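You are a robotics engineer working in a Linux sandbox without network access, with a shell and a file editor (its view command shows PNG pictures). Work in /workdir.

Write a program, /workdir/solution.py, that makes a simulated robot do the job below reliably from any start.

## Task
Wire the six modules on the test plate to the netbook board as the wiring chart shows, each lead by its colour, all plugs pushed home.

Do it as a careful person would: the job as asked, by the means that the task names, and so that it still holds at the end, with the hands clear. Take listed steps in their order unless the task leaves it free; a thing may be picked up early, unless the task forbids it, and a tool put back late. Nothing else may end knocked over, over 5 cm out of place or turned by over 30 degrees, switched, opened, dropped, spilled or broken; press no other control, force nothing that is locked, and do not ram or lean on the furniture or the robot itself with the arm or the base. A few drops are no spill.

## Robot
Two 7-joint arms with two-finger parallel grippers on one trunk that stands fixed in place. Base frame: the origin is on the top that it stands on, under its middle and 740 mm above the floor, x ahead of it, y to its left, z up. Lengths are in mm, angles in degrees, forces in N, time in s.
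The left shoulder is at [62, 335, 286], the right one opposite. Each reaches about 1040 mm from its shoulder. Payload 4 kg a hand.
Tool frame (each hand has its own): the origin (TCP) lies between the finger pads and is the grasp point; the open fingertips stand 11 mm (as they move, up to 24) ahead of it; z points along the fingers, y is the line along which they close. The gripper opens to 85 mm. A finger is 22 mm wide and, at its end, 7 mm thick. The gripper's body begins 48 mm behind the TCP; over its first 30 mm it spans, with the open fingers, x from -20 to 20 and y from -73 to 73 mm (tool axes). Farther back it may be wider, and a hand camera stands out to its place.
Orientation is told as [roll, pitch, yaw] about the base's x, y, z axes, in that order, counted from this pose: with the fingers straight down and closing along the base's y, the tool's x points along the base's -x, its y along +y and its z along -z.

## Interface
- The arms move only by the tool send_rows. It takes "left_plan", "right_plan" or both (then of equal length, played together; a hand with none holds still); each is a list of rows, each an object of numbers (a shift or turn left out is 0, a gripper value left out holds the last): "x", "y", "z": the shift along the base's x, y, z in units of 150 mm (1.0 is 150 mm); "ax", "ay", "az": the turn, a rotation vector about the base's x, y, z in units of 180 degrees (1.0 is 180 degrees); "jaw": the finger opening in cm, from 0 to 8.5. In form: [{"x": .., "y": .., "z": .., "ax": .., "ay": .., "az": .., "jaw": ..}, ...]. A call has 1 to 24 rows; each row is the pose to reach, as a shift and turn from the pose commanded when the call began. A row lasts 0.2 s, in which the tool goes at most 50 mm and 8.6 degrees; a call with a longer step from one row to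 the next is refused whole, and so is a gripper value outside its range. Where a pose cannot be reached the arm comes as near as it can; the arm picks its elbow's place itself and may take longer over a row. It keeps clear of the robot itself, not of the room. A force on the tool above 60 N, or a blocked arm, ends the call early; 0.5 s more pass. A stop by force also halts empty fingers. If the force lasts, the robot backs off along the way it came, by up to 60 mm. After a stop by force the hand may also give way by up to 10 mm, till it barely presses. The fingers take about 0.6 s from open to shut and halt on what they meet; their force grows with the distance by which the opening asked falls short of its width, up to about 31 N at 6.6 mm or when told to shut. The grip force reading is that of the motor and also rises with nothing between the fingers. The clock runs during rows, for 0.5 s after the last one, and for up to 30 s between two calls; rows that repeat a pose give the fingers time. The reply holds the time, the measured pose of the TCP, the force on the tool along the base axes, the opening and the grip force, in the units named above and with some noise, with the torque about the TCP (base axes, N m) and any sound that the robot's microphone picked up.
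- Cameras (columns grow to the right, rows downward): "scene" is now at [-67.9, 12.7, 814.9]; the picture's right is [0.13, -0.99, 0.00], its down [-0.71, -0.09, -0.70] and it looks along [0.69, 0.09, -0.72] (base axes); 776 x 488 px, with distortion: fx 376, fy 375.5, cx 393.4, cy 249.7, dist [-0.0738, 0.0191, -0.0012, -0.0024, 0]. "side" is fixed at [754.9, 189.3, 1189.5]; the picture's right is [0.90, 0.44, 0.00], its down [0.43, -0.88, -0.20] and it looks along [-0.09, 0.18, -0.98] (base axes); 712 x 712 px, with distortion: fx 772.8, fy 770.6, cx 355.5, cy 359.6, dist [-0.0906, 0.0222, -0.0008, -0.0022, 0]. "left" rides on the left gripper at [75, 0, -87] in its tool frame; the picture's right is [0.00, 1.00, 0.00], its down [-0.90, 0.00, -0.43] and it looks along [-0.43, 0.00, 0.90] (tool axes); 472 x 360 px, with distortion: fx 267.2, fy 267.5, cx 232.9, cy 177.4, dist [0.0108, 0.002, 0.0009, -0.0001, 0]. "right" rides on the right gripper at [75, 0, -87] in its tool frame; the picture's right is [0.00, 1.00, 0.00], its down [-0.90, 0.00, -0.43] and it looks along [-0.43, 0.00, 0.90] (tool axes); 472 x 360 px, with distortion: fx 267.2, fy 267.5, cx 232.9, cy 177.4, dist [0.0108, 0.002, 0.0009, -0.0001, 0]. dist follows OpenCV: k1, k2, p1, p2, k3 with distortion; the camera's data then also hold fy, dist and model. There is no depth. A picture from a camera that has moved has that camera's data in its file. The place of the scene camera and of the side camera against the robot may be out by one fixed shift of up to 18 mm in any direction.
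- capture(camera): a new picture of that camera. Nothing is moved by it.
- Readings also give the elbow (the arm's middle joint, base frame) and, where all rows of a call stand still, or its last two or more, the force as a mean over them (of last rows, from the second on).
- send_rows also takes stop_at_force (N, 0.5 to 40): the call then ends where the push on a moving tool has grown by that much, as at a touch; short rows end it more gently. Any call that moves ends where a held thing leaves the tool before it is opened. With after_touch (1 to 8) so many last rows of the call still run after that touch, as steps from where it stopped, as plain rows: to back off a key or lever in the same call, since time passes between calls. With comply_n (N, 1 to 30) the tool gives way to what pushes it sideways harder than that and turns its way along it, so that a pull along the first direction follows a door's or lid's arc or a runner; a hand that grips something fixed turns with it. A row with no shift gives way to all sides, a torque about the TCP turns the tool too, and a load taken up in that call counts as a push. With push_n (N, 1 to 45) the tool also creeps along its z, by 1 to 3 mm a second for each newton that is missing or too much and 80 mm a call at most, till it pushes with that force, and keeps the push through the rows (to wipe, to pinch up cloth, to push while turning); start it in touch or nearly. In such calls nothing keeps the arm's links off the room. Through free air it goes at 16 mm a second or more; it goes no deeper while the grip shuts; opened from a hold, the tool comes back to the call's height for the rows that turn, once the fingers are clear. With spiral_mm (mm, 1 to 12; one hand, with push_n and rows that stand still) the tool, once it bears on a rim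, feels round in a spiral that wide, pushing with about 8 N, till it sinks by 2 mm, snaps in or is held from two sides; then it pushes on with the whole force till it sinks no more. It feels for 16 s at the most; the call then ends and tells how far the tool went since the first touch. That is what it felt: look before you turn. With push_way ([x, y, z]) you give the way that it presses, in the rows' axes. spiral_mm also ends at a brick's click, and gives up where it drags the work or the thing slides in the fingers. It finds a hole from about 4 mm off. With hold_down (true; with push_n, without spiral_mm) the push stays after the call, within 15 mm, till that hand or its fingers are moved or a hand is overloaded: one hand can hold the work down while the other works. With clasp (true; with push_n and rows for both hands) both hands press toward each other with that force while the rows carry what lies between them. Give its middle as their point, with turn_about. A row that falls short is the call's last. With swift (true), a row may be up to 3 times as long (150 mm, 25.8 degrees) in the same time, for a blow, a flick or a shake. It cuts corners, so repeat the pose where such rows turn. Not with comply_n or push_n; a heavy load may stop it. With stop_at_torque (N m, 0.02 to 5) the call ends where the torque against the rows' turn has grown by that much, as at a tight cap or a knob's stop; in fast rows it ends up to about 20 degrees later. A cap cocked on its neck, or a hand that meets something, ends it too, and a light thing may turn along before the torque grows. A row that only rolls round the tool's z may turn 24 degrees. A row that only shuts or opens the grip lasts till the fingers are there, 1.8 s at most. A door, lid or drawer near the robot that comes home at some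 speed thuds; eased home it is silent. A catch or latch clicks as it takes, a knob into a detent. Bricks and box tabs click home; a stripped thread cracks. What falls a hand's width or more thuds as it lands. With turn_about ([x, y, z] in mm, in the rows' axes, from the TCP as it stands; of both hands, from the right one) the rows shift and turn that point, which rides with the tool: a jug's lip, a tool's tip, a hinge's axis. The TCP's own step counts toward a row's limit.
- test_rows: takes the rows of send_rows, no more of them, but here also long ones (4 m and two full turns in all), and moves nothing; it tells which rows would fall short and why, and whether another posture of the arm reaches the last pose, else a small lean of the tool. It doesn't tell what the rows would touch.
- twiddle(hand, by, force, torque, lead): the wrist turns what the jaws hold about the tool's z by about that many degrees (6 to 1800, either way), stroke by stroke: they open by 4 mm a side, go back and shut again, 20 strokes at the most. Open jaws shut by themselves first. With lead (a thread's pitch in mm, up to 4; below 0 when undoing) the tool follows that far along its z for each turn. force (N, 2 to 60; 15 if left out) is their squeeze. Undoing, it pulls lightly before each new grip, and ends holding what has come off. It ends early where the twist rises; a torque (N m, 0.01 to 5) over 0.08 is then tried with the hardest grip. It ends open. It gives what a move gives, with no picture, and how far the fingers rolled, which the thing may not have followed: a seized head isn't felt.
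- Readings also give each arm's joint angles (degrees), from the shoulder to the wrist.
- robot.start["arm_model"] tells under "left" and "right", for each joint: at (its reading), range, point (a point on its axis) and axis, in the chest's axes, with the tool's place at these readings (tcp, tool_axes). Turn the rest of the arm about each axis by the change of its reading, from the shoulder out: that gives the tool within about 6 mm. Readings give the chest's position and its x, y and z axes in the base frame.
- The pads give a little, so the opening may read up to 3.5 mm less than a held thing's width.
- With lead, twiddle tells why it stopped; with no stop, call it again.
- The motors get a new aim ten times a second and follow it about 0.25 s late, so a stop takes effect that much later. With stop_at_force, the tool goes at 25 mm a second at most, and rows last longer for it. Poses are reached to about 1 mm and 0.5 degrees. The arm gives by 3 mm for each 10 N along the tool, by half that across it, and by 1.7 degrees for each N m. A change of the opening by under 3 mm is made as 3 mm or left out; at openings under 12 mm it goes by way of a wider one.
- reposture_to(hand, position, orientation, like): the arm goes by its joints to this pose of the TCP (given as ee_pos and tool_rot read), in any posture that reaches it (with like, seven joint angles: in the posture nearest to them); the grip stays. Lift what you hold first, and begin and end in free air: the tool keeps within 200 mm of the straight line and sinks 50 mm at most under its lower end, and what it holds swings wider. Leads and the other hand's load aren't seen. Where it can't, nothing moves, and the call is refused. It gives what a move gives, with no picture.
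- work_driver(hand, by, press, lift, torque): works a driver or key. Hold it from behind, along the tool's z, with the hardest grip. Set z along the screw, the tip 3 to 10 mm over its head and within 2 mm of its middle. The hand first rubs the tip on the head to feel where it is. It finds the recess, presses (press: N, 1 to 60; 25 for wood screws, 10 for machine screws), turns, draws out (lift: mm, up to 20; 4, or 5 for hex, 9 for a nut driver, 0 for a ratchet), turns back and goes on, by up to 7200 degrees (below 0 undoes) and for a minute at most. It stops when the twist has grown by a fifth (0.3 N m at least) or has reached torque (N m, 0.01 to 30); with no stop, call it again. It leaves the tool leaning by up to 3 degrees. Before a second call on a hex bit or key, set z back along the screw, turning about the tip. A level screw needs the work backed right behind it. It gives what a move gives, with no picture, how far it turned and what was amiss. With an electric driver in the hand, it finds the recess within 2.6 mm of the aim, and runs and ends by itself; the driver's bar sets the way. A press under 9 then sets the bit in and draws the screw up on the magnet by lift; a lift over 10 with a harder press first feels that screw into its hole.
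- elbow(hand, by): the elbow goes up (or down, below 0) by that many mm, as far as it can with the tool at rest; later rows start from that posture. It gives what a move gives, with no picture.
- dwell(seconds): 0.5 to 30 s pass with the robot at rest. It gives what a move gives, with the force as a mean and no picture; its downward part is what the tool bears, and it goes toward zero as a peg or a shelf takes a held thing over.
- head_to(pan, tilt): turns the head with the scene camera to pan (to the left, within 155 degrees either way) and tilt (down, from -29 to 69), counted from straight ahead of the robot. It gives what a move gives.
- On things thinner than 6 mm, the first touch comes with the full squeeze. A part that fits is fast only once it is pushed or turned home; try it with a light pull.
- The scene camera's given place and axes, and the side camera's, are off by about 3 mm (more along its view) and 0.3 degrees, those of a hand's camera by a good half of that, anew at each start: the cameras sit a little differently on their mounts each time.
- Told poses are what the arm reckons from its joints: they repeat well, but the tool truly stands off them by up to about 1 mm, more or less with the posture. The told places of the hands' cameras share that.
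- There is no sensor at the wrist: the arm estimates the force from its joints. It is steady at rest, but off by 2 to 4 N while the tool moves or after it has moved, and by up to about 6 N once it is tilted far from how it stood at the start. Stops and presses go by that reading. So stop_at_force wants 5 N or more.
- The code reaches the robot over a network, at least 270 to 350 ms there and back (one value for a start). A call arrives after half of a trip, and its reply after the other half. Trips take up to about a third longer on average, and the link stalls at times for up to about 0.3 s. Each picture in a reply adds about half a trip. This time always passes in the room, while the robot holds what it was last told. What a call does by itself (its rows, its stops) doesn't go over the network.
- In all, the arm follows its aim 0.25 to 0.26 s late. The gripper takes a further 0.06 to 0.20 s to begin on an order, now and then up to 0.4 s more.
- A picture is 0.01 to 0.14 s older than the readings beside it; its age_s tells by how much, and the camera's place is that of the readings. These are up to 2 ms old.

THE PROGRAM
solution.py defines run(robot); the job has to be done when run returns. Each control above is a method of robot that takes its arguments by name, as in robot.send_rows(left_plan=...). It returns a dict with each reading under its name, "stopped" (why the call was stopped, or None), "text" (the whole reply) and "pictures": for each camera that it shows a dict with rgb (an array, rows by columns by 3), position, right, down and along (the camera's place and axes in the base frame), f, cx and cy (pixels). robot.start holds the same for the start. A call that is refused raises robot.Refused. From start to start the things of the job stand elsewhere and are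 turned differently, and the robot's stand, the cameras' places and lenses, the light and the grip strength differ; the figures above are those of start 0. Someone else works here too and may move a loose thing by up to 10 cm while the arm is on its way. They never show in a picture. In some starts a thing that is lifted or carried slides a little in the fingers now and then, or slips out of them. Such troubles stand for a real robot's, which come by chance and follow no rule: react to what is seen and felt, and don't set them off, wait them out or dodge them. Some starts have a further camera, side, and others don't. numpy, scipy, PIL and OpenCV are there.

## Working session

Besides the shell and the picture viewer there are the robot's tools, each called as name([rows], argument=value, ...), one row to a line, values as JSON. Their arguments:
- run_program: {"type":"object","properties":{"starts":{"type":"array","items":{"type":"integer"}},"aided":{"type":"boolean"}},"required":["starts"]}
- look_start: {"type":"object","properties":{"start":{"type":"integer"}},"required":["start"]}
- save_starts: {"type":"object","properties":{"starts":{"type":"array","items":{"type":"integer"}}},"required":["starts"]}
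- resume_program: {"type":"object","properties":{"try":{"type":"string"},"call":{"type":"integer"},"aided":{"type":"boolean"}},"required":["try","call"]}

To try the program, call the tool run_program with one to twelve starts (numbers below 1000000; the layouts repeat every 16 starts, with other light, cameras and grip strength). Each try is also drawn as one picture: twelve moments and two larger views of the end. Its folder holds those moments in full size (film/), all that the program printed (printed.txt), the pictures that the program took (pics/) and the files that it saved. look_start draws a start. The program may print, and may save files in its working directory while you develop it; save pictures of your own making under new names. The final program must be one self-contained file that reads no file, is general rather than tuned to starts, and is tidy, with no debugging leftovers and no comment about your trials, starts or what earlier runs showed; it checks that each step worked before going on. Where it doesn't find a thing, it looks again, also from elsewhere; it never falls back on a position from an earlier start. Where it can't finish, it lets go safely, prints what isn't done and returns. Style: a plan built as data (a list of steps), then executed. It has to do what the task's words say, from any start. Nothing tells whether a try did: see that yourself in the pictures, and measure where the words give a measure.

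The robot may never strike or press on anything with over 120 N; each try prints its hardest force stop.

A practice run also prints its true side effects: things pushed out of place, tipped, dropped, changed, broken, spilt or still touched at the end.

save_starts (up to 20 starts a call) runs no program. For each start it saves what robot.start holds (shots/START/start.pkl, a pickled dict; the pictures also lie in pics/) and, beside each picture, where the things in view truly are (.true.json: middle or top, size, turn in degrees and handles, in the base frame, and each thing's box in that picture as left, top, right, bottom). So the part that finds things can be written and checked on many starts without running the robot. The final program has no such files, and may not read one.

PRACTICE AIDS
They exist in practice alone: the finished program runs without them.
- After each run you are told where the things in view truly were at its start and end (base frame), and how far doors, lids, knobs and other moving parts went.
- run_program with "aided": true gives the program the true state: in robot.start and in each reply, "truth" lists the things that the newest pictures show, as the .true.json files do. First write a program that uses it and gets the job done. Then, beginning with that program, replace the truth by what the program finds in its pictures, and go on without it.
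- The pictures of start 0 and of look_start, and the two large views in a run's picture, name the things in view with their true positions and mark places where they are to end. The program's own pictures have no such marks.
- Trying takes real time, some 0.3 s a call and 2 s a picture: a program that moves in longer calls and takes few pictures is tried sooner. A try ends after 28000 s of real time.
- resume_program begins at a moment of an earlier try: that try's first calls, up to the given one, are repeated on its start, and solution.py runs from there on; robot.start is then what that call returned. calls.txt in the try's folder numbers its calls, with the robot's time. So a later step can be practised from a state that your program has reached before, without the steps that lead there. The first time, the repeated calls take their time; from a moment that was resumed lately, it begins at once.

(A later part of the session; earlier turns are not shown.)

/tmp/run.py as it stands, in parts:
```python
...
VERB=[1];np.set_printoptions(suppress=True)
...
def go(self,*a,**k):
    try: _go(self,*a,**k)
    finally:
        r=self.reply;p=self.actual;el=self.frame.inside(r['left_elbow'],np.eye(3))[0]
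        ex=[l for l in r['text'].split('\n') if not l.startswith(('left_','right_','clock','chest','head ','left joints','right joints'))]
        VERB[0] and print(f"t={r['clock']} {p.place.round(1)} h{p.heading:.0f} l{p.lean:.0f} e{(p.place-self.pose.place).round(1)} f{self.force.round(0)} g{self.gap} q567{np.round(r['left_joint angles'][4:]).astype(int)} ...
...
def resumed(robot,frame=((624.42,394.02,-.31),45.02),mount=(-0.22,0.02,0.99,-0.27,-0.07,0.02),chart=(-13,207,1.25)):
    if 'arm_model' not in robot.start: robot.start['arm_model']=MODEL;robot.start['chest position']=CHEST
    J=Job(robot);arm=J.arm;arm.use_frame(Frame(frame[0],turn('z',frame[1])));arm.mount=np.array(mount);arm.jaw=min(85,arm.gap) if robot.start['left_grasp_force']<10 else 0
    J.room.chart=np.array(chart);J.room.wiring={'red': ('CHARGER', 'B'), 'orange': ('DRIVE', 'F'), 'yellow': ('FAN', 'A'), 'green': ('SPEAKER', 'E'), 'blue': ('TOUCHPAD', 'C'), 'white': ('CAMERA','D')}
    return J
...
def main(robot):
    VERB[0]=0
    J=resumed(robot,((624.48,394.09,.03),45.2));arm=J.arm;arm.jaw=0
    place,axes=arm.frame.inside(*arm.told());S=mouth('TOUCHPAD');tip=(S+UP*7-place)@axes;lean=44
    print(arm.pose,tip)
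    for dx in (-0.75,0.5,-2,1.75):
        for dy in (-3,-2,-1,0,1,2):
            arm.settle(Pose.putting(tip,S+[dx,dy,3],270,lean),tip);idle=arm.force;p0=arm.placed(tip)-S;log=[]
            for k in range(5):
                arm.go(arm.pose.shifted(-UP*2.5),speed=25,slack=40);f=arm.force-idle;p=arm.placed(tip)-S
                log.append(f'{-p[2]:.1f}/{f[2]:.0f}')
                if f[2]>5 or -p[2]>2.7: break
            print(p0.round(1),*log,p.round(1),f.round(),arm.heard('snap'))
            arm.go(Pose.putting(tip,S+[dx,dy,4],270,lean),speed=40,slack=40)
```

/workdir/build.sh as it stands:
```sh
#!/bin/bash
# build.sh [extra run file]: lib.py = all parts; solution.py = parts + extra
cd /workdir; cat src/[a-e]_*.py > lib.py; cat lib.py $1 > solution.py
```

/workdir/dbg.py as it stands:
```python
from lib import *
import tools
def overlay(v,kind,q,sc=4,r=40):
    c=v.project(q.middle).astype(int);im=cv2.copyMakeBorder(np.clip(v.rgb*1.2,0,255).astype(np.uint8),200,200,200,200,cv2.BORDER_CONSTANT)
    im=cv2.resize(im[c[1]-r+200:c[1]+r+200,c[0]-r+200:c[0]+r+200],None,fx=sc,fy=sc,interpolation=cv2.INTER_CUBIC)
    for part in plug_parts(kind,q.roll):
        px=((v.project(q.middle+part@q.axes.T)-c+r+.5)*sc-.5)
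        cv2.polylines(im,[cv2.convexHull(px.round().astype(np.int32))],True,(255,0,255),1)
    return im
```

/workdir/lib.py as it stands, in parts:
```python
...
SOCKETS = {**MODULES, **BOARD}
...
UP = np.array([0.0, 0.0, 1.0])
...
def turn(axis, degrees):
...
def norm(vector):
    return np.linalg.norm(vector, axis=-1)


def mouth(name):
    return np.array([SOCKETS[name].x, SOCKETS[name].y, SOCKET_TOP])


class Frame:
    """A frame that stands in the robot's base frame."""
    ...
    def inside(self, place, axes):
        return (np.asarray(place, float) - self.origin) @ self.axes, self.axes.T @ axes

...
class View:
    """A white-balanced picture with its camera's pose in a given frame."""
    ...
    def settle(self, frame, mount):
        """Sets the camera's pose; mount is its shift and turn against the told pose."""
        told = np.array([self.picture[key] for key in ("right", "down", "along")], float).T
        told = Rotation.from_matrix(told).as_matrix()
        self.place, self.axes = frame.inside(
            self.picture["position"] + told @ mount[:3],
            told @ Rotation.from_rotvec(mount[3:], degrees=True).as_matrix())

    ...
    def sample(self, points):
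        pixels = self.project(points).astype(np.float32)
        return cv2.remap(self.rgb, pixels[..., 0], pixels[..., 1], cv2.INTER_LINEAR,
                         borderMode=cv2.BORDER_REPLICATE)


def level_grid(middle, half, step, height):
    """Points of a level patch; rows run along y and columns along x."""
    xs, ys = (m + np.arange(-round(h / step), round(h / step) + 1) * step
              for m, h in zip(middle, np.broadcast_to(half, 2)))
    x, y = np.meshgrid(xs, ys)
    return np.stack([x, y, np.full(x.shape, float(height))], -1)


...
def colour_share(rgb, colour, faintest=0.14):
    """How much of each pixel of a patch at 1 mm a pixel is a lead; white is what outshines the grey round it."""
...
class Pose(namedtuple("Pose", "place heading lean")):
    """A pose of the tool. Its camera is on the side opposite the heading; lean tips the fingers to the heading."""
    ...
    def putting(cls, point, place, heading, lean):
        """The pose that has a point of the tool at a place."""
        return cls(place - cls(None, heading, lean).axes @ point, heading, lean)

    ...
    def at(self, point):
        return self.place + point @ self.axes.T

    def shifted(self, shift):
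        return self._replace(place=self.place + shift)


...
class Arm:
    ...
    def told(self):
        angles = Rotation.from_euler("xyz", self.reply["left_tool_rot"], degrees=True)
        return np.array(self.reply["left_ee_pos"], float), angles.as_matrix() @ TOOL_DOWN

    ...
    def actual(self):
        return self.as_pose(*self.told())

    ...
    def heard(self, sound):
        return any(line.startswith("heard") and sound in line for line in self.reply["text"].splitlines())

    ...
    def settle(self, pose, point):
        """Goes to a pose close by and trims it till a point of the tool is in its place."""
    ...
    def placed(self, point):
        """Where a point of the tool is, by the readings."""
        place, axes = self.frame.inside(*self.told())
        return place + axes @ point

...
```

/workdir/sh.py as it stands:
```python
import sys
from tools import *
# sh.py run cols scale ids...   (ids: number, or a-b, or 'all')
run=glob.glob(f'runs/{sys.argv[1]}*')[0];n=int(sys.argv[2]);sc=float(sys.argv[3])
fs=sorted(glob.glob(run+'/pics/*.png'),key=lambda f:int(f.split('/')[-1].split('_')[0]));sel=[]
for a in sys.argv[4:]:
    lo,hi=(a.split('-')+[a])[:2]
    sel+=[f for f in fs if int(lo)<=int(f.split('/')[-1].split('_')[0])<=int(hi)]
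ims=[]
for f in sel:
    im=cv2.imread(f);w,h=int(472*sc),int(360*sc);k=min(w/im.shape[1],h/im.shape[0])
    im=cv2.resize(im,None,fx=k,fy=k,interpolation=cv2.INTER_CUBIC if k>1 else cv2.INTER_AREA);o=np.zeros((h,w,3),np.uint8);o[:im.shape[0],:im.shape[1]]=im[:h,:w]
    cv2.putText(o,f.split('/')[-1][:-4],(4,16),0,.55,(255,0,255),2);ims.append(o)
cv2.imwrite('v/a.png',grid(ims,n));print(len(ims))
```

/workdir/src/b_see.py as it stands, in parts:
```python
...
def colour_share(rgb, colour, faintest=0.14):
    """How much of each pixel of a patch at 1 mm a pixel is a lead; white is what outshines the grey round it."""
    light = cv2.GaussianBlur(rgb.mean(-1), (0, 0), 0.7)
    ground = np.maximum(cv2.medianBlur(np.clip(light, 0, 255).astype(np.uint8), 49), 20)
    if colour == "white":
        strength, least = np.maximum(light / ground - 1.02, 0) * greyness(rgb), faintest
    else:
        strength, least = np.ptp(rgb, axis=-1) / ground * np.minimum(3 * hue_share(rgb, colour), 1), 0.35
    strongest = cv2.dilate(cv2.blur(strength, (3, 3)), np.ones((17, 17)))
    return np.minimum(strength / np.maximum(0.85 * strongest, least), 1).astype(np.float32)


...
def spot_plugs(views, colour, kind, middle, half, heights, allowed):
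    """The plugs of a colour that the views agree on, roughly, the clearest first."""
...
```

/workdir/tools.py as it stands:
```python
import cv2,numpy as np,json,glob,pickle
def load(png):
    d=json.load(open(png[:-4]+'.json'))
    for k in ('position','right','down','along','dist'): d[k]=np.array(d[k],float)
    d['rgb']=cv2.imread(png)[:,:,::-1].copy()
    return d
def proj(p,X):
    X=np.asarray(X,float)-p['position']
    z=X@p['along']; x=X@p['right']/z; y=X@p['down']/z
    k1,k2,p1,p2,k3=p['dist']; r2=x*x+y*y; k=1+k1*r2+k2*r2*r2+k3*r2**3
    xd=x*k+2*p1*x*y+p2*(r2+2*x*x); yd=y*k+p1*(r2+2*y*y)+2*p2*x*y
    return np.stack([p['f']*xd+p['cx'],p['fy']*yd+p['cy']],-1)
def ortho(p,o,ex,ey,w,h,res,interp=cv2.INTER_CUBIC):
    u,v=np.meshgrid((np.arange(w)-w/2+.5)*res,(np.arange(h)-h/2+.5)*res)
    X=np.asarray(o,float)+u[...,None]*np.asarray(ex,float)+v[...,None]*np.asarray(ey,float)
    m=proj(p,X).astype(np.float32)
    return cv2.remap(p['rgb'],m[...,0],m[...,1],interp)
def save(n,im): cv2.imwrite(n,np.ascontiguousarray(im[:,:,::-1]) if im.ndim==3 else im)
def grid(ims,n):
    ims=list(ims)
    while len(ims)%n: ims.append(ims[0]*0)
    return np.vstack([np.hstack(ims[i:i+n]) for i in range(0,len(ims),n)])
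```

```bash
cd /workdir && cat runs/026*/log.txt
```

```text
Pose(place=array([-99.64609138, -50.64194875,  74.47      ]), heading=np.float64(269.9694658735442), lean=np.float64(44.00006617092144)) [10.38686854 -0.38906695 41.50226612]
[-0.4 -2.5  3.9] -0.2/0 0.8/2 2.0/4 3.0/7 [-0.4 -2.4 -3. ] [-1.  2.  7.] False
[-0.2 -2.   3.1] -0.8/0 1.2/1 2.4/5 3.5/7 [-0.5 -2.5 -3.5] [-1.  1.  7.] False
[-1.3 -1.3  2.5] -0.0/0 1.1/2 2.6/5 3.7/7 [-0.5 -2.2 -3.7] [-1.  2.  7.] False
[-0.8  0.4  2.8] -0.1/0 1.1/2 2.7/3 [-0.5 -0.8 -2.7] [-1. -1.  3.] False
[-1.3  0.7  4. ] -1.3/0 1.6/2 2.8/4 [-0.8  0.5 -2.8] [-0. -0.  4.] False
[-0.6  2.3  3.3] 0.1/0 2.0/2 3.3/5 [-0.7  1.9 -3.3] [-0.  0.  5.] False
[ 0.2 -3.3  2.7] -0.2/-0 0.9/2 0.8/7 [ 0.7 -3.4 -0.8] [-1.  2.  7.] False
[-0.1 -1.7  2.6] 0.5/0 0.9/4 0.9/8 [ 0.1 -2.2 -0.9] [-1.  2.  8.] False
[ 0.4 -0.9  2.7] -0.4/-0 1.0/3 1.0/6 [ 0.5 -0.9 -1. ] [-1.  2.  6.] False
[ 1.1 -0.1  2.9] -0.5/0 1.4/0 1.4/4 1.5/9 [ 0.2  0.  -1.5] [-2.  2.  9.] False
[1.  1.4 2.7] -0.4/-0 0.9/3 0.9/8 [ 1.1  1.1 -0.9] [-1.  2.  8.] False
[-0.3  2.   2.1] -0.3/0 2.2/1 3.2/4 [-0.2  2.5 -3.2] [-1.  1.  4.] False
[-2.  -2.7  3.1] 0.2/-0 1.2/3 1.1/8 [-1.9 -3.1 -1.1] [-1.  1.  8.] False
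[-0.9 -1.6  2.7] -0.5/0 1.0/3 1.0/7 [-1.2 -1.2 -1. ] [-1.  3.  7.] False
[-2.3 -0.7  2.9] -0.8/1 1.1/2 1.1/7 [-2.3 -1.  -1.1] [-2.  1.  7.] False
[-1.7 -0.1  3.1] -0.8/-0 1.2/2 1.2/6 [-1.8 -0.3 -1.2] [-0.  1.  6.] False
[-1.6  0.9  3.5] -1.0/-0 1.7/1 2.6/3 4.2/6 [-1.   0.9 -4.2] [1. 1. 6.] False
[-1.8  1.8  2.7] 0.1/-0 1.0/2 0.9/7 [-2.5  1.8 -0.9] [-2.  2.  7.] False
[ 1.8 -2.8  2.5] -0.6/0 1.0/3 1.0/7 [ 1.9 -3.1 -1. ] [-2.  2.  7.] False
[ 2.3 -2.8  3.3] -0.9/0 0.9/2 0.9/6 [ 2.3 -3.  -0.9] [-1.  1.  6.] False
[ 2.5 -0.8  2.9] -1.0/0 1.0/2 1.0/7 [ 2.8 -1.5 -1. ] [-1.  1.  7.] False
[ 2.5 -0.1  1.8] 0.2/-0 0.8/2 0.8/8 [ 2.7 -0.4 -0.8] [-2.  2.  8.] False
[1.8 1.2 2.9] -0.7/-0 1.0/1 1.0/6 [ 2.1  1.1 -1. ] [-2.  2.  6.] False
[1.5 1.9 2.9] -0.6/1 0.9/4 0.9/8 [ 1.5  1.6 -0.9] [-1.  2.  8.] False
```

```bash
cd /workdir && grep -n capture runs/025_start5/calls.txt | sed -n 18,26p; cat > e5.py <<'E'
def main(robot):
    VERB[0]=0
    J=resumed(robot,((625.11,393.89,-.46),44.92));arm=J.arm;arm.jaw=0
    place,axes=arm.frame.inside(*arm.told());S=mouth('F');tip=(S+UP*7-place)@axes;lean=50
    print(arm.pose,tip)
    idle=arm.force
    def st(tag): 
        f=arm.force-idle;p=arm.placed(tip)-S;print(tag,(arm.pose.at(tip)-S).round(1),p.round(1),f.round(1),np.round(arm.reply['left_moment'],2),round(arm.actual.lean,1),arm.heard('snap'));return f
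    while st('d')[2]<6: arm.go(arm.pose.shifted(-UP*2.5),speed=25,slack=40)
    for d in ((2,0),(-4,0),(2,0),(0,2),(0,-4),(0,2)):
        arm.go(arm.pose.shifted([*d,0]),speed=25,slack=40);f=st(d)
    for k in range(20):
        arm.go(arm.pose.shifted(-UP*2.5+0.5*f*[1,1,0]),speed=25,slack=40);f=st('p')
        if arm.heard('snap') or f[2]>40: break
E
cat dev.py e5.py > /tmp/run.py; ./build.sh /tmp/run.py; grep -n "NOTE\|fit" runs/025_start5/log.txt | head -8
```

```text
73:73 142.6 s capture
81:81 156.2 s capture
89:89 178.0 s capture
95:95 185.9 s capture
123:123 221.7 s capture
150:150 255.4 s capture
168:168 277.8 s capture
201:201 322.0 s capture
221:221 346.9 s capture
4:   fit orange [-269.4  137.8    5.9] [93.2  3.8 -0.4] 0.04
6:   NOTE picked [1.3 0.  0.8] tilt 90 yaw 3
7:   NOTE hover [ 1.  0. -0.] tilt 0 yaw 0
10:   fit orange [  17.7 -165.9    5.2] [-140.4    4.6    3.3] 0.032
12:   NOTE picked [ 0.2 -0.3  0.1] tilt 90 yaw -39
13:   NOTE over [-0.  -0.8 -0. ] tilt 1 yaw -181
14:   NOTE hover [-0.2  0.4  0.5] tilt 1 yaw -181
16:   NOTE hover [ 2.4 -0.5 -5.5] tilt 6 yaw -180
```

resume_program(try="025_start5", call=95)

```text
start 5: the program ran to its end; ended at 207 s after 17 calls; force stops 0; side effects: orange test lead a is still touched; picture: runs/027_start5/film.png
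truly, at the start (base frame, mm): white lead middle [836.0, 573.0, 2.0]; white plug middle [929.0, 479.0, 5.0], turned 45.0 degrees; white plug middle [743.0, 666.0, 5.0], turned 45.0 degrees; green lead middle [340.0, 259.0, 2.0]; green plug middle [447.0, 178.0, 6.0], turned 53.0 degrees; green plug middle [233.0, 339.0, 6.0], turned 53.0 degrees; blue lead middle [748.0, 598.0, 2.0]; blue plug middle [826.0, 492.0, 5.0], turned 37.0 degrees; blue plug middle [669.0, 703.0, 5.0], turned 37.0 degrees; yellow lead middle [468.0, 255.0, 2.0]; yellow plug middle [562.0, 162.0, 6.0], turned 45.0 degrees; yellow plug middle [374.0, 347.0, 6.0], turned 45.0 degrees; orange lead middle [431.0, 217.0, 2.0]; orange plug middle [529.0, 129.0, 5.0], turned 48.0 degrees; orange plug middle [333.0, 305.0, 5.0], turned 48.0 degrees; red lead middle [785.0, 656.0, 2.0]
truly, at the end (base frame, mm): white lead middle [836.0, 573.0, 2.0]; white plug middle [929.0, 479.0, 5.0], turned 45.0 degrees; white plug middle [743.0, 666.0, 5.0], turned 45.0 degrees; green lead middle [340.0, 259.0, 2.0]; green plug middle [447.0, 178.0, 6.0], turned 53.0 degrees; green plug middle [233.0, 339.0, 6.0], turned 53.0 degrees; blue lead middle [748.0, 598.0, 2.0]; blue plug middle [826.0, 492.0, 5.0], turned 37.0 degrees; blue plug middle [669.0, 703.0, 5.0], turned 37.0 degrees; yellow lead middle [468.0, 255.0, 2.0]; yellow plug middle [562.0, 162.0, 6.0], turned 45.0 degrees; yellow plug middle [374.0, 347.0, 6.0], turned 45.0 degrees; orange lead middle [713.0, 410.0, 64.0]; orange plug middle [688.0, 376.0, 38.0], turned -136.0 degrees; orange plug middle [695.0, 465.0, 38.0], turned 45.0 degrees; red lead middle [785.0, 656.0, 2.0]
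END
```

```bash
cd /workdir && cat runs/027*/log.txt
```

```text
Pose(place=array([ 32.29397578, -35.72040493,  73.76      ]), heading=np.float64(269.88), lean=np.float64(49.8)) [13.39072181 -0.24731289 40.48634071]
d [0. 0. 7.] [ 0. -0.  7.] [0. 0. 0.] [-0.12  0.14  0.02] 49.8 False
d [0.  0.  4.5] [-0.2  0.2  4.7] [0.3 0.  0. ] [-0.2   0.18  0.04] 49.8 False
d [0. 0. 2.] [ 0.2 -0.1  2.2] [0.2 0.1 0.3] [-0.2  0.2  0. ] 49.8 False
d [ 0.   0.  -0.5] [0.3 0.  0.1] [ 0.5 -0.5  0.5] [-0.2   0.32  0.03] 49.8 False
d [ 0.  0. -3.] [ 0.5 -0.1 -1.2] [1.4 0.4 2. ] [-0.3   0.29 -0.02] 49.9 False
d [ 0.   0.  -5.5] [ 0.4  0.2 -2.4] [0.3 2.8 5.2] [-0.4   0.31 -0.05] 49.9 False
d [ 0.  0. -8.] [-0.   0.  -2.9] [-0.8  3.3  7.9] [-0.39  0.35 -0.09] 50.1 False
(2, 0) [ 2.  0. -8.] [-0.  -0.3 -2.9] [-3.   3.7  9.8] [-0.44  0.4  -0.17] 50.1 False
(-4, 0) [-2.  0. -8.] [-0.2 -0.3 -3.2] [2.6 0.8 5.8] [-0.33  0.23 -0.02] 50.2 False
(2, 0) [ 0.  0. -8.] [-0.1 -0.3 -3.3] [-0.3  1.7  7. ] [-0.37  0.29 -0.1 ] 50.1 False
(0, 2) [ 0.  2. -8.] [-0.1 -0.2 -3.2] [ 0.9 -0.2  6.1] [-0.41  0.21 -0.09] 50.3 False
(0, -4) [ 0. -2. -8.] [-0.1 -0.5 -3.3] [-1.1  4.5  8.4] [-0.37  0.41 -0.2 ] 50.0 False
(0, 2) [ 0.  0. -8.] [-0.1 -0.5 -3.3] [-0.4  1.8  7. ] [-0.38  0.32 -0.16] 50.1 False
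p [ -0.2   0.9 -10.5] [-0.1 -0.5 -3.3] [-1.4  1.7  9.7] [-0.43  0.29 -0.19] 50.4 False
p [ -0.9   1.8 -13. ] [-0.  -0.4 -4.9] [-0.7  2.1 11.5] [-0.54  0.21 -0.11] 50.6 False
p [ -1.3   2.8 -15.5] [-0.1 -0.3 -5.5] [ 0.1 -0.4 12.8] [-0.51  0.12 -0.08] 50.9 False
p [ -1.2   2.6 -18. ] [-0.1 -0.3 -5.5] [-1.3  0.9 16.7] [-0.57  0.1  -0.1 ] 51.1 False
p [ -1.9   3.1 -20.5] [-0.1 -0.3 -9.9] [ 0.8 -1.2 13.7] [-0.61  0.06  0.  ] 51.1 True
```

```bash
cd /workdir; python3 sh.py 025_start6 3 1.0 238 244 246 286 288 290
```

```text
6
```

View /workdir/v/a.png

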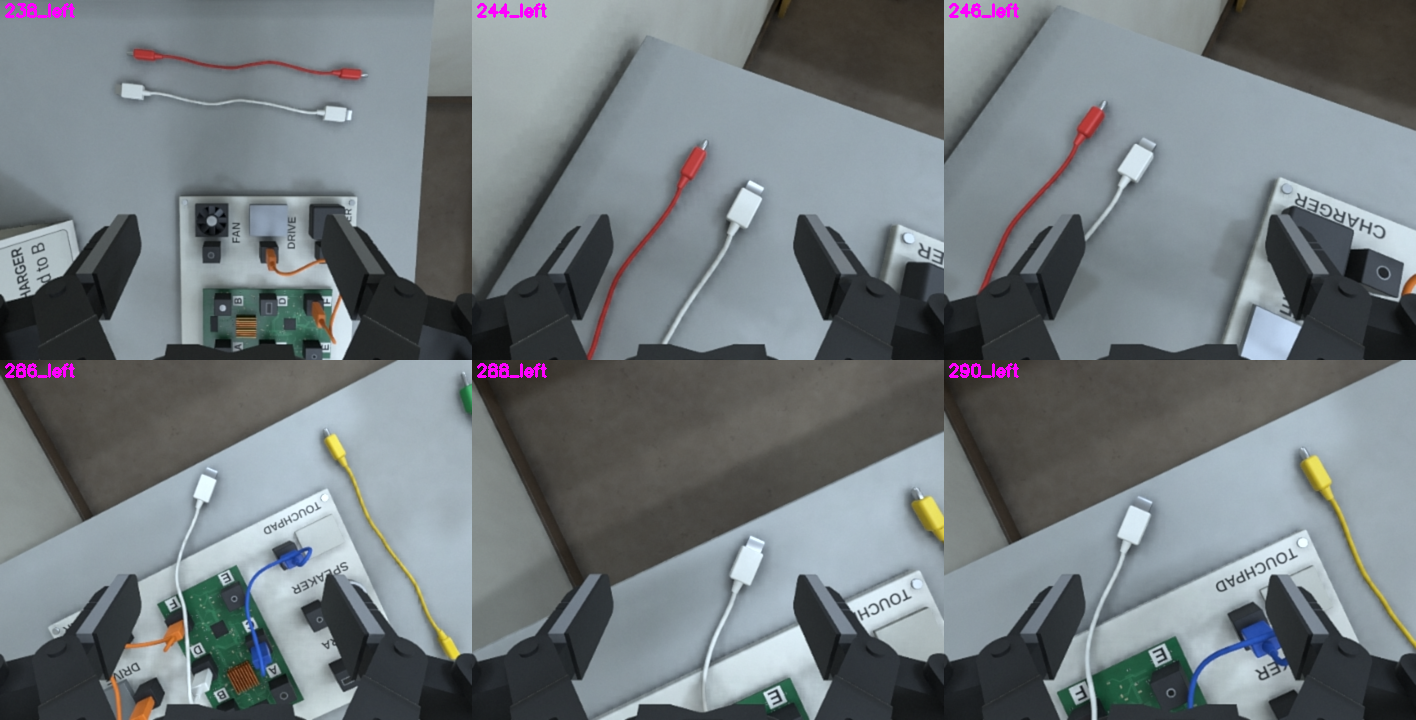

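```bash
cd /workdir && cat tools.py | head -40; cat > off.py <<'E'
# offline loader: views of a run in that run's frame
import glob,json,re,cv2,numpy as np
from lib import *
np.set_printoptions(suppress=True)
def run_frame(run):
    l=[x for x in open(f'runs/{run}/log.txt') if x.startswith('FRAME')][0]
    v=[float(x) for x in re.findall(r'-?\d+\.?\d*',l)]
    return Frame(v[:3],Rotation.from_euler('xyz',v[3:6],degrees=True).as_matrix()),np.array(v[6:12])
def view(run,i,fr=None):
    f=f'runs/{run}/pics/{i:03d}_left';d=json.load(open(f+'.json'));d['rgb']=cv2.imread(f+'.png')[...,::-1]
    return View(d,*(fr or run_frame(run)))
E
python3 - <<'E'
from off import *
from tools import grid
vs=[view('025_start6',i) for i in (288,290)];ims=[]
m=np.array([-55,-172,5])
for v in vs:
    g=level_grid(m,50,1,8);rgb=v.sample(g);sh=colour_share(rgb,'white')
    ims+=[np.clip(rgb[...,::-1],0,255).astype(np.uint8),cv2.cvtColor((sh*255).astype(np.uint8),8)]
cv2.imwrite('v/a.png',grid([cv2.resize(i,None,fx=3,fy=3,interpolation=0) for i in ims],4))
E
```

```text
import cv2,numpy as np,json,glob,pickle
def load(png):
    d=json.load(open(png[:-4]+'.json'))
    for k in ('position','right','down','along','dist'): d[k]=np.array(d[k],float)
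    d['rgb']=cv2.imread(png)[:,:,::-1].copy()
    return d
def proj(p,X):
    X=np.asarray(X,float)-p['position']
    z=X@p['along']; x=X@p['right']/z; y=X@p['down']/z
    k1,k2,p1,p2,k3=p['dist']; r2=x*x+y*y; k=1+k1*r2+k2*r2*r2+k3*r2**3
    xd=x*k+2*p1*x*y+p2*(r2+2*x*x); yd=y*k+p1*(r2+2*y*y)+2*p2*x*y
    return np.stack([p['f']*xd+p['cx'],p['fy']*yd+p['cy']],-1)
def ortho(p,o,ex,ey,w,h,res,interp=cv2.INTER_CUBIC):
    u,v=np.meshgrid((np.arange(w)-w/2+.5)*res,(np.arange(h)-h/2+.5)*res)
    X=np.asarray(o,float)+u[...,None]*np.asarray(ex,float)+v[...,None]*np.asarray(ey,float)
    m=proj(p,X).astype(np.float32)
    return cv2.remap(p['rgb'],m[...,0],m[...,1],interp)
def save(n,im): cv2.imwrite(n,np.ascontiguousarray(im[:,:,::-1]) if im.ndim==3 else im)
def grid(ims,n):
    ims=list(ims)
    while len(ims)%n: ims.append(ims[0]*0)
    return np.vstack([np.hstack(ims[i:i+n]) for i in range(0,len(ims),n)])
```

View /workdir/v/a.png

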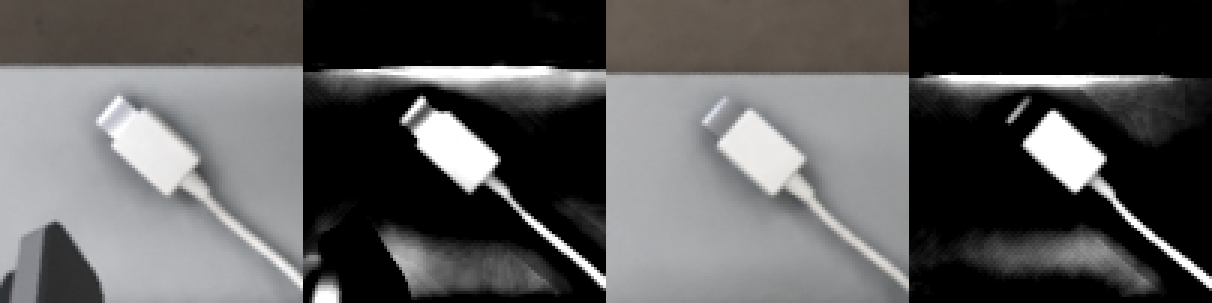

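```bash
cd /workdir && python3 - <<'E'
s=open('src/b_see.py').read()
s=s.replace('''    light = cv2.GaussianBlur(rgb.mean(-1), (0, 0), 0.7)
    ground = np.maximum(cv2.medianBlur(np.clip(light, 0, 255).astype(np.uint8), 49), 20)
''','''    light = cv2.GaussianBlur(rgb.mean(-1), (0, 0), 0.7)
    levels = np.clip(light, 20, 255).astype(np.uint8)
    brightest = cv2.dilate(cv2.medianBlur(levels, 49), np.ones((49, 49)))
    ground = cv2.medianBlur(np.where(levels < 0.55 * brightest, brightest, levels), 49)
''')
open('src/b_see.py','w').write(s)
E
./build.sh /dev/null; cat t2.py | head -40; python3 - <<'E'
from off import *
vs=[view('025_start6',i) for i in (288,290)]
print(spot_plugs(vs,'white','flat',np.array([-55,-172,5]),50,(4,8,13,19,26),lambda g:1))
E
```

```text
from lib import *
import pickle,time,tools
from dbg import overlay
ims=[]
KIND=dict(white='flat',blue='flat',orange='flat',green='jack',yellow='barrel',red='barrel')
def bench(g): 
    x,y=g[...,0],g[...,1]
    return (x>BENCH[0])&(x<BENCH[1]-8)&(y>BENCH[2]+3)&(y<300)&((abs(x)>170)|(abs(y)>115))
if __name__=='__main__':
  for s in (16,21,24,31):
    log=pickle.load(open(f'runs/010_start{s}/log.pkl','rb'))
    v=View(log[0][1],Frame());pl,h=find_board(v,(630,400),200)
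    fr=Frame(pl,turn('z',h));print(s,pl,h)
    t=time.time()
    views=[View(l[1],fr) for l in log if l[0]=='plate']
    fr,mount=register(views,fr);print(fr.origin.round(2),Rotation.from_matrix(fr.axes).as_euler('xyz',degrees=True).round(2),mount.round(2),round(time.time()-t,1))
    fr=Frame((624.5,394.1,0),turn('z',45));mount*=0
    for tag,p,tr,_,_ in log:
        if tag in('left','right'):
            v=View(p,fr,mount);t=time.time()
            for c in (('blue','white','red') if tag=='right' else ('yellow','orange','green')):
                P=spot_plugs([v],c,KIND[c],(290 if tag=='right' else -280,50),(125,250),[5],bench)
                print('  ',c,[(*q.middle[:2].astype(int).tolist(),int(q.heading),int(q.roll)) for q in P],round(time.time()-t,1))
    near=[l for l in log if l[0]=='near']
    for a,b in zip(near[::2],near[1::2]):
        V=[View(x[1],fr,mount) for x in (a,b)]
        for tr in a[2]:
            if 'plug' not in tr['name']: continue
            c=tr['name'].split()[0];m=fr.inside(tr['centre'],np.eye(3))[0]
            if not all(v.shows(m) and 25<v.project(m)[0]<447 and v.project(m)[1]>20 for v in V): continue
            t=time.time();P=spot_plugs(V,c,KIND[c],m,45,[4,8,13,19],lambda g:1)
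            if not P: print('    none',c,m);continue
            q,e=fit_plug(V,c,KIND[c],P[0]);mid=q.middle+q.axes[:,0]*SHAPES[KIND[c]].tip/2
            ims+=[overlay(v,KIND[c],q,3,36) for v in V]
            print('    ',c,len(P),'d',(mid-m).round(1),'z',q.middle[2].round(1),'h',round(wrap(2*(q.heading+45+90-tr['yaw']))/2,1),'p',round(q.pitch,1),90-tr['tilt'],'r',round(q.roll),'e',round(e,3),round(time.time()-t,1))
  tools.save('v/a.png',tools.grid(ims[:64],8))
[Plug(middle=array([ -53.55068493, -171.53150685,    8.        ]), heading=np.float64(-138.77568066079388), pitch=0, roll=np.int64(0))]
```

```bash
cd /workdir; grep capture runs/025_start2/calls.txt | awk '$2>490{printf "%s:%s ",$1,$2}'; cat > e5.py <<'E'
def main(robot):
    VERB[0]=0
    J=resumed(robot,((625.13,392.8,-.51),45.06));arm=J.arm;arm.jaw=0
    name=min(SOCKETS,key=lambda n:norm((mouth(n)-arm.pose.at([10,0,40]))[:2]))
    place,axes=arm.frame.inside(*arm.told());S=mouth(name);tip=(S+UP*7-place)@axes;h,lean=arm.pose[1:]
    print(name,arm.pose,tip);R=turn('z',h)
    for da,ds in [(0,s) for s in (-3,-2,-1,0,1,2,3)]+[(a,0) for a in (-4,-3,-2,-1,1,2,3,4)]:
            d=R@[da,ds,0]
            arm.settle(Pose.putting(tip,S+d+UP*5,h,lean),tip);idle=arm.force;p0=(arm.placed(tip)-S)@R;log=[]
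            for k in range(6):
                arm.go(arm.pose.shifted(-UP*2.5),speed=25,slack=40);f=arm.force-idle;p=(arm.placed(tip)-S)@R
                log.append(f'{-p[2]:.1f}/{f[2]:.0f}')
                if f[2]>6 or -p[2]>3.5: break
            print(p0.round(1),*log,p.round(1),f.round(),arm.heard('snap'))
            arm.go(Pose.putting(tip,S+d+UP*6,h,lean),speed=40,slack=40)
E
cat dev.py e5.py > /tmp/run.py; ./build.sh /tmp/run.py
```

```text
277:493.9 280:499.5 282:504.8 284:506.9 292:532.9 302:554.4 322:586.3 324:589.0 326:591.1 331:599.0 337:611.4 343:619.3 364:651.5 367:656.7 373:668.3 375:670.2 383:695.9 396:724.7 420:766.6 424:772.2 426:774.9 434:787.1 440:799.4 444:803.9 459:825.2 462:831.3 464:837.5 466:839.4 474:861.7 484:885.5 501:911.0 503:913.8 505:916.5 513:929.3 517:940.8 521:946.2 536:967.4 
```

resume_program(try="025_start2", call=302)

```text
start 2: the program ran to its end; ended at 719 s after 124 calls; force stops 0; side effects: green test lead b is still touched; picture: runs/028_start2/film.png
truly, at the start (base frame, mm): white lead middle [817.0, 571.0, 2.0]; white plug middle [917.0, 486.0, 5.0], turned 50.0 degrees; white plug middle [716.0, 656.0, 5.0], turned 50.0 degrees; green lead middle [330.0, 245.0, 2.0]; green plug middle [423.0, 148.0, 6.0], turned 44.0 degrees; green plug middle [237.0, 341.0, 6.0], turned 43.0 degrees; blue lead middle [732.0, 568.0, 2.0]; blue plug middle [843.0, 497.0, 5.0], turned 58.0 degrees; blue plug middle [621.0, 638.0, 5.0], turned 58.0 degrees; yellow lead middle [395.0, 295.0, 2.0]; yellow plug middle [505.0, 222.0, 6.0], turned 57.0 degrees; yellow plug middle [284.0, 367.0, 6.0], turned 57.0 degrees; orange lead middle [406.0, 225.0, 2.0]; orange plug middle [514.0, 151.0,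 5.0], turned 57.0 degrees; orange plug middle [303.0, 307.0, 5.0], turned 48.0 degrees; red lead middle [840.0, 633.0, 2.0]
truly, at the end (base frame, mm): white lead middle [584.0, 393.0, 73.0]; white plug middle [504.0, 374.0, 38.0], turned 45.0 degrees; white plug middle [648.0, 416.0, 38.0], turned 45.0 degrees; green lead middle [560.0, 241.0, 46.0]; green plug middle [549.0, 122.0, 6.0], turned -10.0 degrees; green plug middle [556.0, 319.0, 54.0], turned 15.0 degrees; blue lead middle [608.0, 302.0, 57.0]; blue plug middle [601.0, 371.0, 39.0], turned -135.0 degrees; blue plug middle [604.0, 272.0, 38.0], turned 45.0 degrees; yellow lead middle [395.0, 295.0, 2.0]; yellow plug middle [505.0, 222.0, 6.0], turned 57.0 degrees; yellow plug middle [284.0, 367.0, 6.0], turned 57.0 degrees; orange lead middle [714.0, 410.0, 64.0]; orange plug middle [689.0, 375.0, 38.0], turned -135.0 degrees; orange plug middle [695.0, 465.0, 38.0], turned 45.0 degrees; red lead middle [840.0, 633.0, 2.0]
END
```

resume_program(try="025_start2", call=396)

```text
start 2: the program ran to its end; ended at 894 s after 129 calls; force stops 0; side effects: red test lead a is still touched; orange test lead is still touched; picture: runs/029_start2/film.png
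truly, at the start (base frame, mm): white lead middle [817.0, 571.0, 2.0]; white plug middle [917.0, 486.0, 5.0], turned 50.0 degrees; white plug middle [716.0, 656.0, 5.0], turned 50.0 degrees; green lead middle [330.0, 245.0, 2.0]; green plug middle [423.0, 148.0, 6.0], turned 44.0 degrees; green plug middle [237.0, 341.0, 6.0], turned 43.0 degrees; blue lead middle [732.0, 568.0, 2.0]; blue plug middle [843.0, 497.0, 5.0], turned 58.0 degrees; blue plug middle [621.0, 638.0, 5.0], turned 58.0 degrees; yellow lead middle [395.0, 295.0, 2.0]; yellow plug middle [505.0, 222.0, 6.0], turned 57.0 degrees; yellow plug middle [284.0, 367.0, 6.0], turned 57.0 degrees; orange lead middle [406.0, 225.0, 2.0]; orange plug middle [514.0, 151.0, 5.0], turned 57.0 degrees; orange plug middle [303.0, 307.0, 5.0], turned 48.0 degrees; red lead middle [840.0, 633.0, 2.0]
truly, at the end (base frame, mm): white lead middle [584.0, 393.0, 73.0]; white plug middle [504.0, 374.0, 38.0], turned 45.0 degrees; white plug middle [648.0, 416.0, 38.0], turned 45.0 degrees; green lead middle [617.0, 326.0, 58.0]; green plug middle [643.0, 331.0, 37.0], turned 3.0 degrees; green plug middle [554.0, 323.0, 35.0], turned 15.0 degrees; blue lead middle [608.0, 302.0, 57.0]; blue plug middle [601.0, 370.0, 39.0], turned -135.0 degrees; blue plug middle [604.0, 272.0, 38.0], turned 45.0 degrees; yellow lead middle [395.0, 295.0, 2.0]; yellow plug middle [505.0, 222.0, 6.0], turned 57.0 degrees; yellow plug middle [284.0, 367.0, 6.0], turned 57.0 degrees; orange lead middle [712.0, 410.0, 62.0]; orange plug middle [689.0, 375.0, 38.0], turned -136.0 degrees; orange plug middle [695.0, 465.0, 38.0], turned 44.0 degrees; red lead middle [763.0, 487.0, 39.0]
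END
```

```bash
cd /workdir; cat runs/028*/log.txt runs/029*/log.txt
```

```text
SPEAKER Pose(place=array([-90.37383798,  14.96510306,  80.81      ]), heading=np.float64(239.9459841624284), lean=np.float64(32.00026968816034)) [ 7.929269   -0.96569351 46.23028806]
[ 0.4 -3.   4.4] -2.4/0 -1.5/3 -1.6/8 [ 0.5 -2.9  1.6] [-2.  0.  8.] False
[ 0.7 -1.8  5.1] -2.9/0 -1.0/3 1.6/2 2.5/4 5.6/4 [-0.8 -0.6 -5.6] [2. 2. 4.] False
[-0.1 -1.   4.8] -2.0/0 0.2/1 1.9/2 3.0/5 5.8/4 [-0.6 -0.6 -5.8] [1. 3. 4.] False
[ 0.3 -0.5  4.7] -1.9/1 -0.5/3 1.8/5 2.8/7 [-0.6 -0.7 -2.8] [-0.  3.  7.] False
[0.2 1.4 5.9] -3.0/1 -1.8/3 -1.8/8 [0.2 1.8 1.8] [0. 1. 8.] False
[-0.5  1.6  4.9] -2.1/1 -1.6/5 -1.6/8 [-0.   2.5  1.6] [-1.  2.  8.] False
[1.  3.2 5. ] -3.0/-0 -1.6/2 -1.7/8 [0.8 3.4 1.7] [-1.  1.  8.] False
[-3.3  0.7  5.9] -3.1/-1 -1.5/2 -1.6/6 [-3.3  0.7  1.6] [-0.  1.  6.] False
[-2.7 -0.3  5. ] -2.7/1 -1.0/3 -0.4/6 [-1.4 -0.1  0.4] [-2. -1.  6.] False
[-1.3 -0.2  5.2] -2.2/2 -0.0/2 1.7/4 2.5/7 [-0.6 -0.7 -2.5] [-2. -3.  7.] False
[-0.9  0.2  5. ] -2.8/-0 -0.4/1 -0.3/6 -0.2/10 [-0.8  0.2  0.2] [-1.  4. 10.] False
[ 1.6 -0.5  5.2] -2.1/1 -1.5/2 -1.5/8 [ 1.2 -0.2  1.5] [-2.  0.  8.] False
[ 2.1 -0.3  4.6] -2.8/1 -1.2/5 -1.2/10 [1.6 0.5 1.2] [-1.  2. 10.] False
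[3.3 0.3 4.4] -2.4/1 -1.5/5 -1.6/8 [3.2 0.6 1.6] [0. 0. 8.] False
[4.5 0.1 5.4] -2.4/0 -1.5/3 -1.5/8 [4.3 0.2 1.5] [-2.  1.  8.] False
CHARGER Pose(place=array([ 84.53510361, -80.60681831,  77.21      ]), heading=np.float64(29.89299196512097), lean=np.float64(32.000067421857494)) [ 6.08808407 -0.30459728 43.13836917]
[-0.3 -3.2  4.6] -2.5/-0 -1.6/2 -1.7/6 -1.7/10 [-0.2 -3.5  1.7] [-3.  2. 10.] False
[ 0.3 -1.7  5. ] -2.0/1 -1.5/3 -1.6/7 [ 0.5 -2.   1.6] [-1.  2.  7.] False
[ 0.3 -1.   4.9] -2.6/-0 -1.2/0 -1.2/4 1.0/7 [ 1.1 -0.1 -1. ] [-1.  3.  7.] False
[ 0.2 -0.4  5.3] -3.4/-0 -1.6/2 -0.4/4 0.3/6 1.1/8 [ 0.5 -0.2 -1.1] [-5.  2.  8.] False
[0.2 1.3 4.5] -2.4/-1 -1.2/1 -0.3/4 0.5/6 1.3/9 [ 0.1  0.3 -1.3] [-1.  1.  9.] False
[-0.1  1.9  4.8] -1.9/-0 -0.8/2 -0.4/4 0.6/7 [ 0.   0.6 -0.6] [0. 0. 7.] False
[0.  2.9 5.3] -3.0/0 -1.1/1 -0.4/4 0.2/6 1.2/8 [ 0.2  0.9 -1.2] [-2.  2.  8.] False
[-3.9 -0.2  4.9] -2.6/-0 -1.3/2 -1.4/5 -1.3/7 [-3.7 -0.8  1.3] [-4.  2.  7.] False
[-3.7  0.   5.3] -3.2/0 -1.6/3 -1.7/5 -1.6/9 [-3.7  0.   1.6] [-3.  2.  9.] False
[-1.9  0.5  5.4] -2.6/0 -0.5/-0 0.3/3 1.4/6 1.9/8 [-1.   0.3 -1.9] [1. 3. 8.] False
[-1.   0.2  5. ] -2.5/1 -0.6/2 0.4/5 1.3/8 [-1.   0.2 -1.3] [-2.  0.  8.] False
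[ 1.8 -0.5  5.2] -2.9/-0 -0.9/2 -0.8/5 -0.9/8 [ 1.8 -0.5  0.9] [-2.  1.  8.] False
[2.2 0.5 5.2] -2.8/0 -0.9/1 -0.8/4 -0.8/7 [ 2.  -0.1  0.8] [-2.  1.  7.] False
[3.  0.3 4.9] -2.8/-0 -1.1/1 -1.0/5 -1.1/9 [2.9 0.1 1.1] [-3.  3.  9.] False
[4.2 0.2 4.8] -2.6/0 -0.9/2 -0.9/5 -1.0/9 [4.2 0.2 1. ] [-3.  3.  9.] False
```

```bash
cd /workdir && cat sim.py fake.py
```

```text
# offline dry run of the planning and routing over the layouts, with stand-ins for vision and contact
from fake import *
import sys,time,traceback,io,contextlib
exec(open('dev.py').read());VERB[0]=0
Job.note=lambda *a,**k:None
LAY=pickle.load(open('layouts.pkl','rb'))
class Sim(Job):
    def view_from(s,pose): s.travel(pose,jaw=85)
    def note_leads(s,*a): s.room.lying={c:np.vstack([balls_at(np.linspace(v[0].middle,v[1].middle,40)*[1,1,.4],2)]+[balls_at([p.middle+way(p.heading)*k for k in (-8,0,8)],SHAPES[s.kind(c)].wide/2) for p in v]) for c,v in s.plugs.items() if len(v)==2}
    def measure(s,plug,colour,grip):
        for p in s.close_poses(plug,grip): s.view_from(p)
        return plug
    def grasp(s,grip):
        s.travel(grip.pose.shifted(UP*30),jaw=grip.jaw,speed=120);s.arm.go(grip.pose,speed=70);s.arm.jaw=0
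    def press(s,grip,leans): s.arm.go(s.arm.pose.shifted(-UP*16))
import lib
def one(n,seed):
    rng=np.random.default_rng(seed*100+n);r=Fake(n);J=Sim(r);arm=J.arm;arm.use_frame(Frame((624.49,394.13,-.2),turn('z',45.06)))
    J.room.wiring={'red': ('CHARGER', 'B'), 'orange': ('DRIVE', 'F'), 'yellow': ('FAN', 'A'), 'green': ('SPEAKER', 'E'), 'blue': ('TOUCHPAD', 'C'), 'white': ('CAMERA','D')}
    J.plugs={c:[lying(a,bearing(a-b),J.kind(c)),lying(b,bearing(b-a),J.kind(c))] for c,(a,b) in LAY[n].items()}
    tips=np.array([p.middle+way(p.heading)*20 for v in J.plugs.values() for p in v])
    while 1:
        J.room.chart=np.array([rng.uniform(-90,110),rng.uniform(184,300),rng.uniform(-15,15)])
        if J.room.chart_gap(tips).min()>5 and J.room.chart[1]-abs(np.sin(np.radians(J.room.chart[2])))*210>165: break
    lib.spot_plugs=lambda v,c,k,m,h,*a:[p for p in J.plugs[c] if (abs(p.middle-m)[:2]<h).all()]
    arm.go(arm.pose.shifted(UP * max(320 - arm.pose.place[2], 0)));arm.go(arm.unwound(Pose(np.array([-30, 20, 320]), 270, -10)));J.recentre();J.note_leads()
    print('chart',J.room.chart.round())
    for col in ('orange','blue','white','green','red','yellow'):
        print('==',col);place=J.first_end(col);S=[mouth(k) for k in J.room.wiring[col] if k in J.room.seated][0]
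        J.plugs[col]=[lying(place+rng.normal(0,7,3),bearing(place-S)+rng.normal(0,12),J.kind(col))];J.note_leads()
        J.second_end(col,place)
    return r.t
if __name__=='__main__':
  seed=int(sys.argv[1])
  for n in map(int,sys.argv[2:]):
    f=io.StringIO();t=time.time()
    try:
        with contextlib.redirect_stdout(f): T=one(n,seed)
        res=f'ok {T:.0f}s cpu {time.time()-t:.0f}'
    except Exception as e:
        res='FAIL '+repr(e)+' '+' < '.join(f'{x.name}:{x.lineno}' for x in traceback.extract_tb(e.__traceback__)[::-1][:4])
    L=[l for l in f.getvalue().split('\n') if 'dev' not in l and l]
    open(f'/tmp/sim{n}.txt','w').write(f.getvalue())
    print(n,res,'' if res[0]=='o' else L[0]+' '+[l for l in L if '==' in l][-1]+L[-1][:120],flush=True)
# offline kinematic stand-in for route tests
from lib import *
import pickle
class Fake:
    class Refused(Exception): pass
    def __init__(s,n):
        s.start=pickle.load(open(f'shots/{n}/start.pkl','rb'));s.c=Chain(s.start);s.q=np.radians(s.start['left_joint angles']);s.t=0
        a=Rotation.from_euler('xyz',s.start['left_tool_rot'],degrees=True)
        s.p=np.array(s.start['left_ee_pos'],float);s.R=a.as_matrix()@TOOL_DOWN;s.log=[]
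    def test_rows(s,**k): return {'text':'ok'}
    def rep(s):
        P=s.c.forward(s.q)[2]
        return {'left_ee_pos':s.p,'left_tool_rot':Rotation.from_matrix(s.R@TOOL_DOWN).as_euler('xyz',degrees=True),'left_joint angles':np.degrees(s.q),'left_elbow':P[3],'stopped':None,'text':'','clock':round(s.t,1),'left_wrist_force':[0,0,0],'left_finger_gap':85}
    def send_rows(s,left_plan,**k):
        p0,R0=s.p,s.R
        for r in left_plan:
            s.p=p0+150*np.array([r['x'],r['y'],r['z']]);s.R=Rotation.from_rotvec(180*np.array([r['ax'],r['ay'],r['az']]),degrees=True).as_matrix()@R0
            s.q=s.c.step(s.c.step(s.q,s.p,s.R),s.p,s.R);s.log.append((s.q,s.c.forward(s.q)[2][3]));s.t+=.2
        s.t+=.8
        return s.rep()
    def elbow(s,**k):
        for i in range(200):
            tcp,tool,P,A=s.c.forward(s.q);J=np.hstack([np.cross(A,tcp-P)/300,A]).T;n=np.linalg.svd(J)[2][-1]
            g=np.cross(A[:3],P[3]-P[:3])[:,2]@n[:3];s.q=s.c.step(s.q+n*np.clip(g*.001,-.02,.02),s.p,s.R)
        return s.rep()
    def reposture_to(s,like,**k):
        print('      dev',norm(s.c.forward((s.q+np.radians(like))/2)[0]-s.c.forward(s.q)[0]).round(),'at z',s.p[2].round());s.q=np.radians(like);return s.rep()
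```

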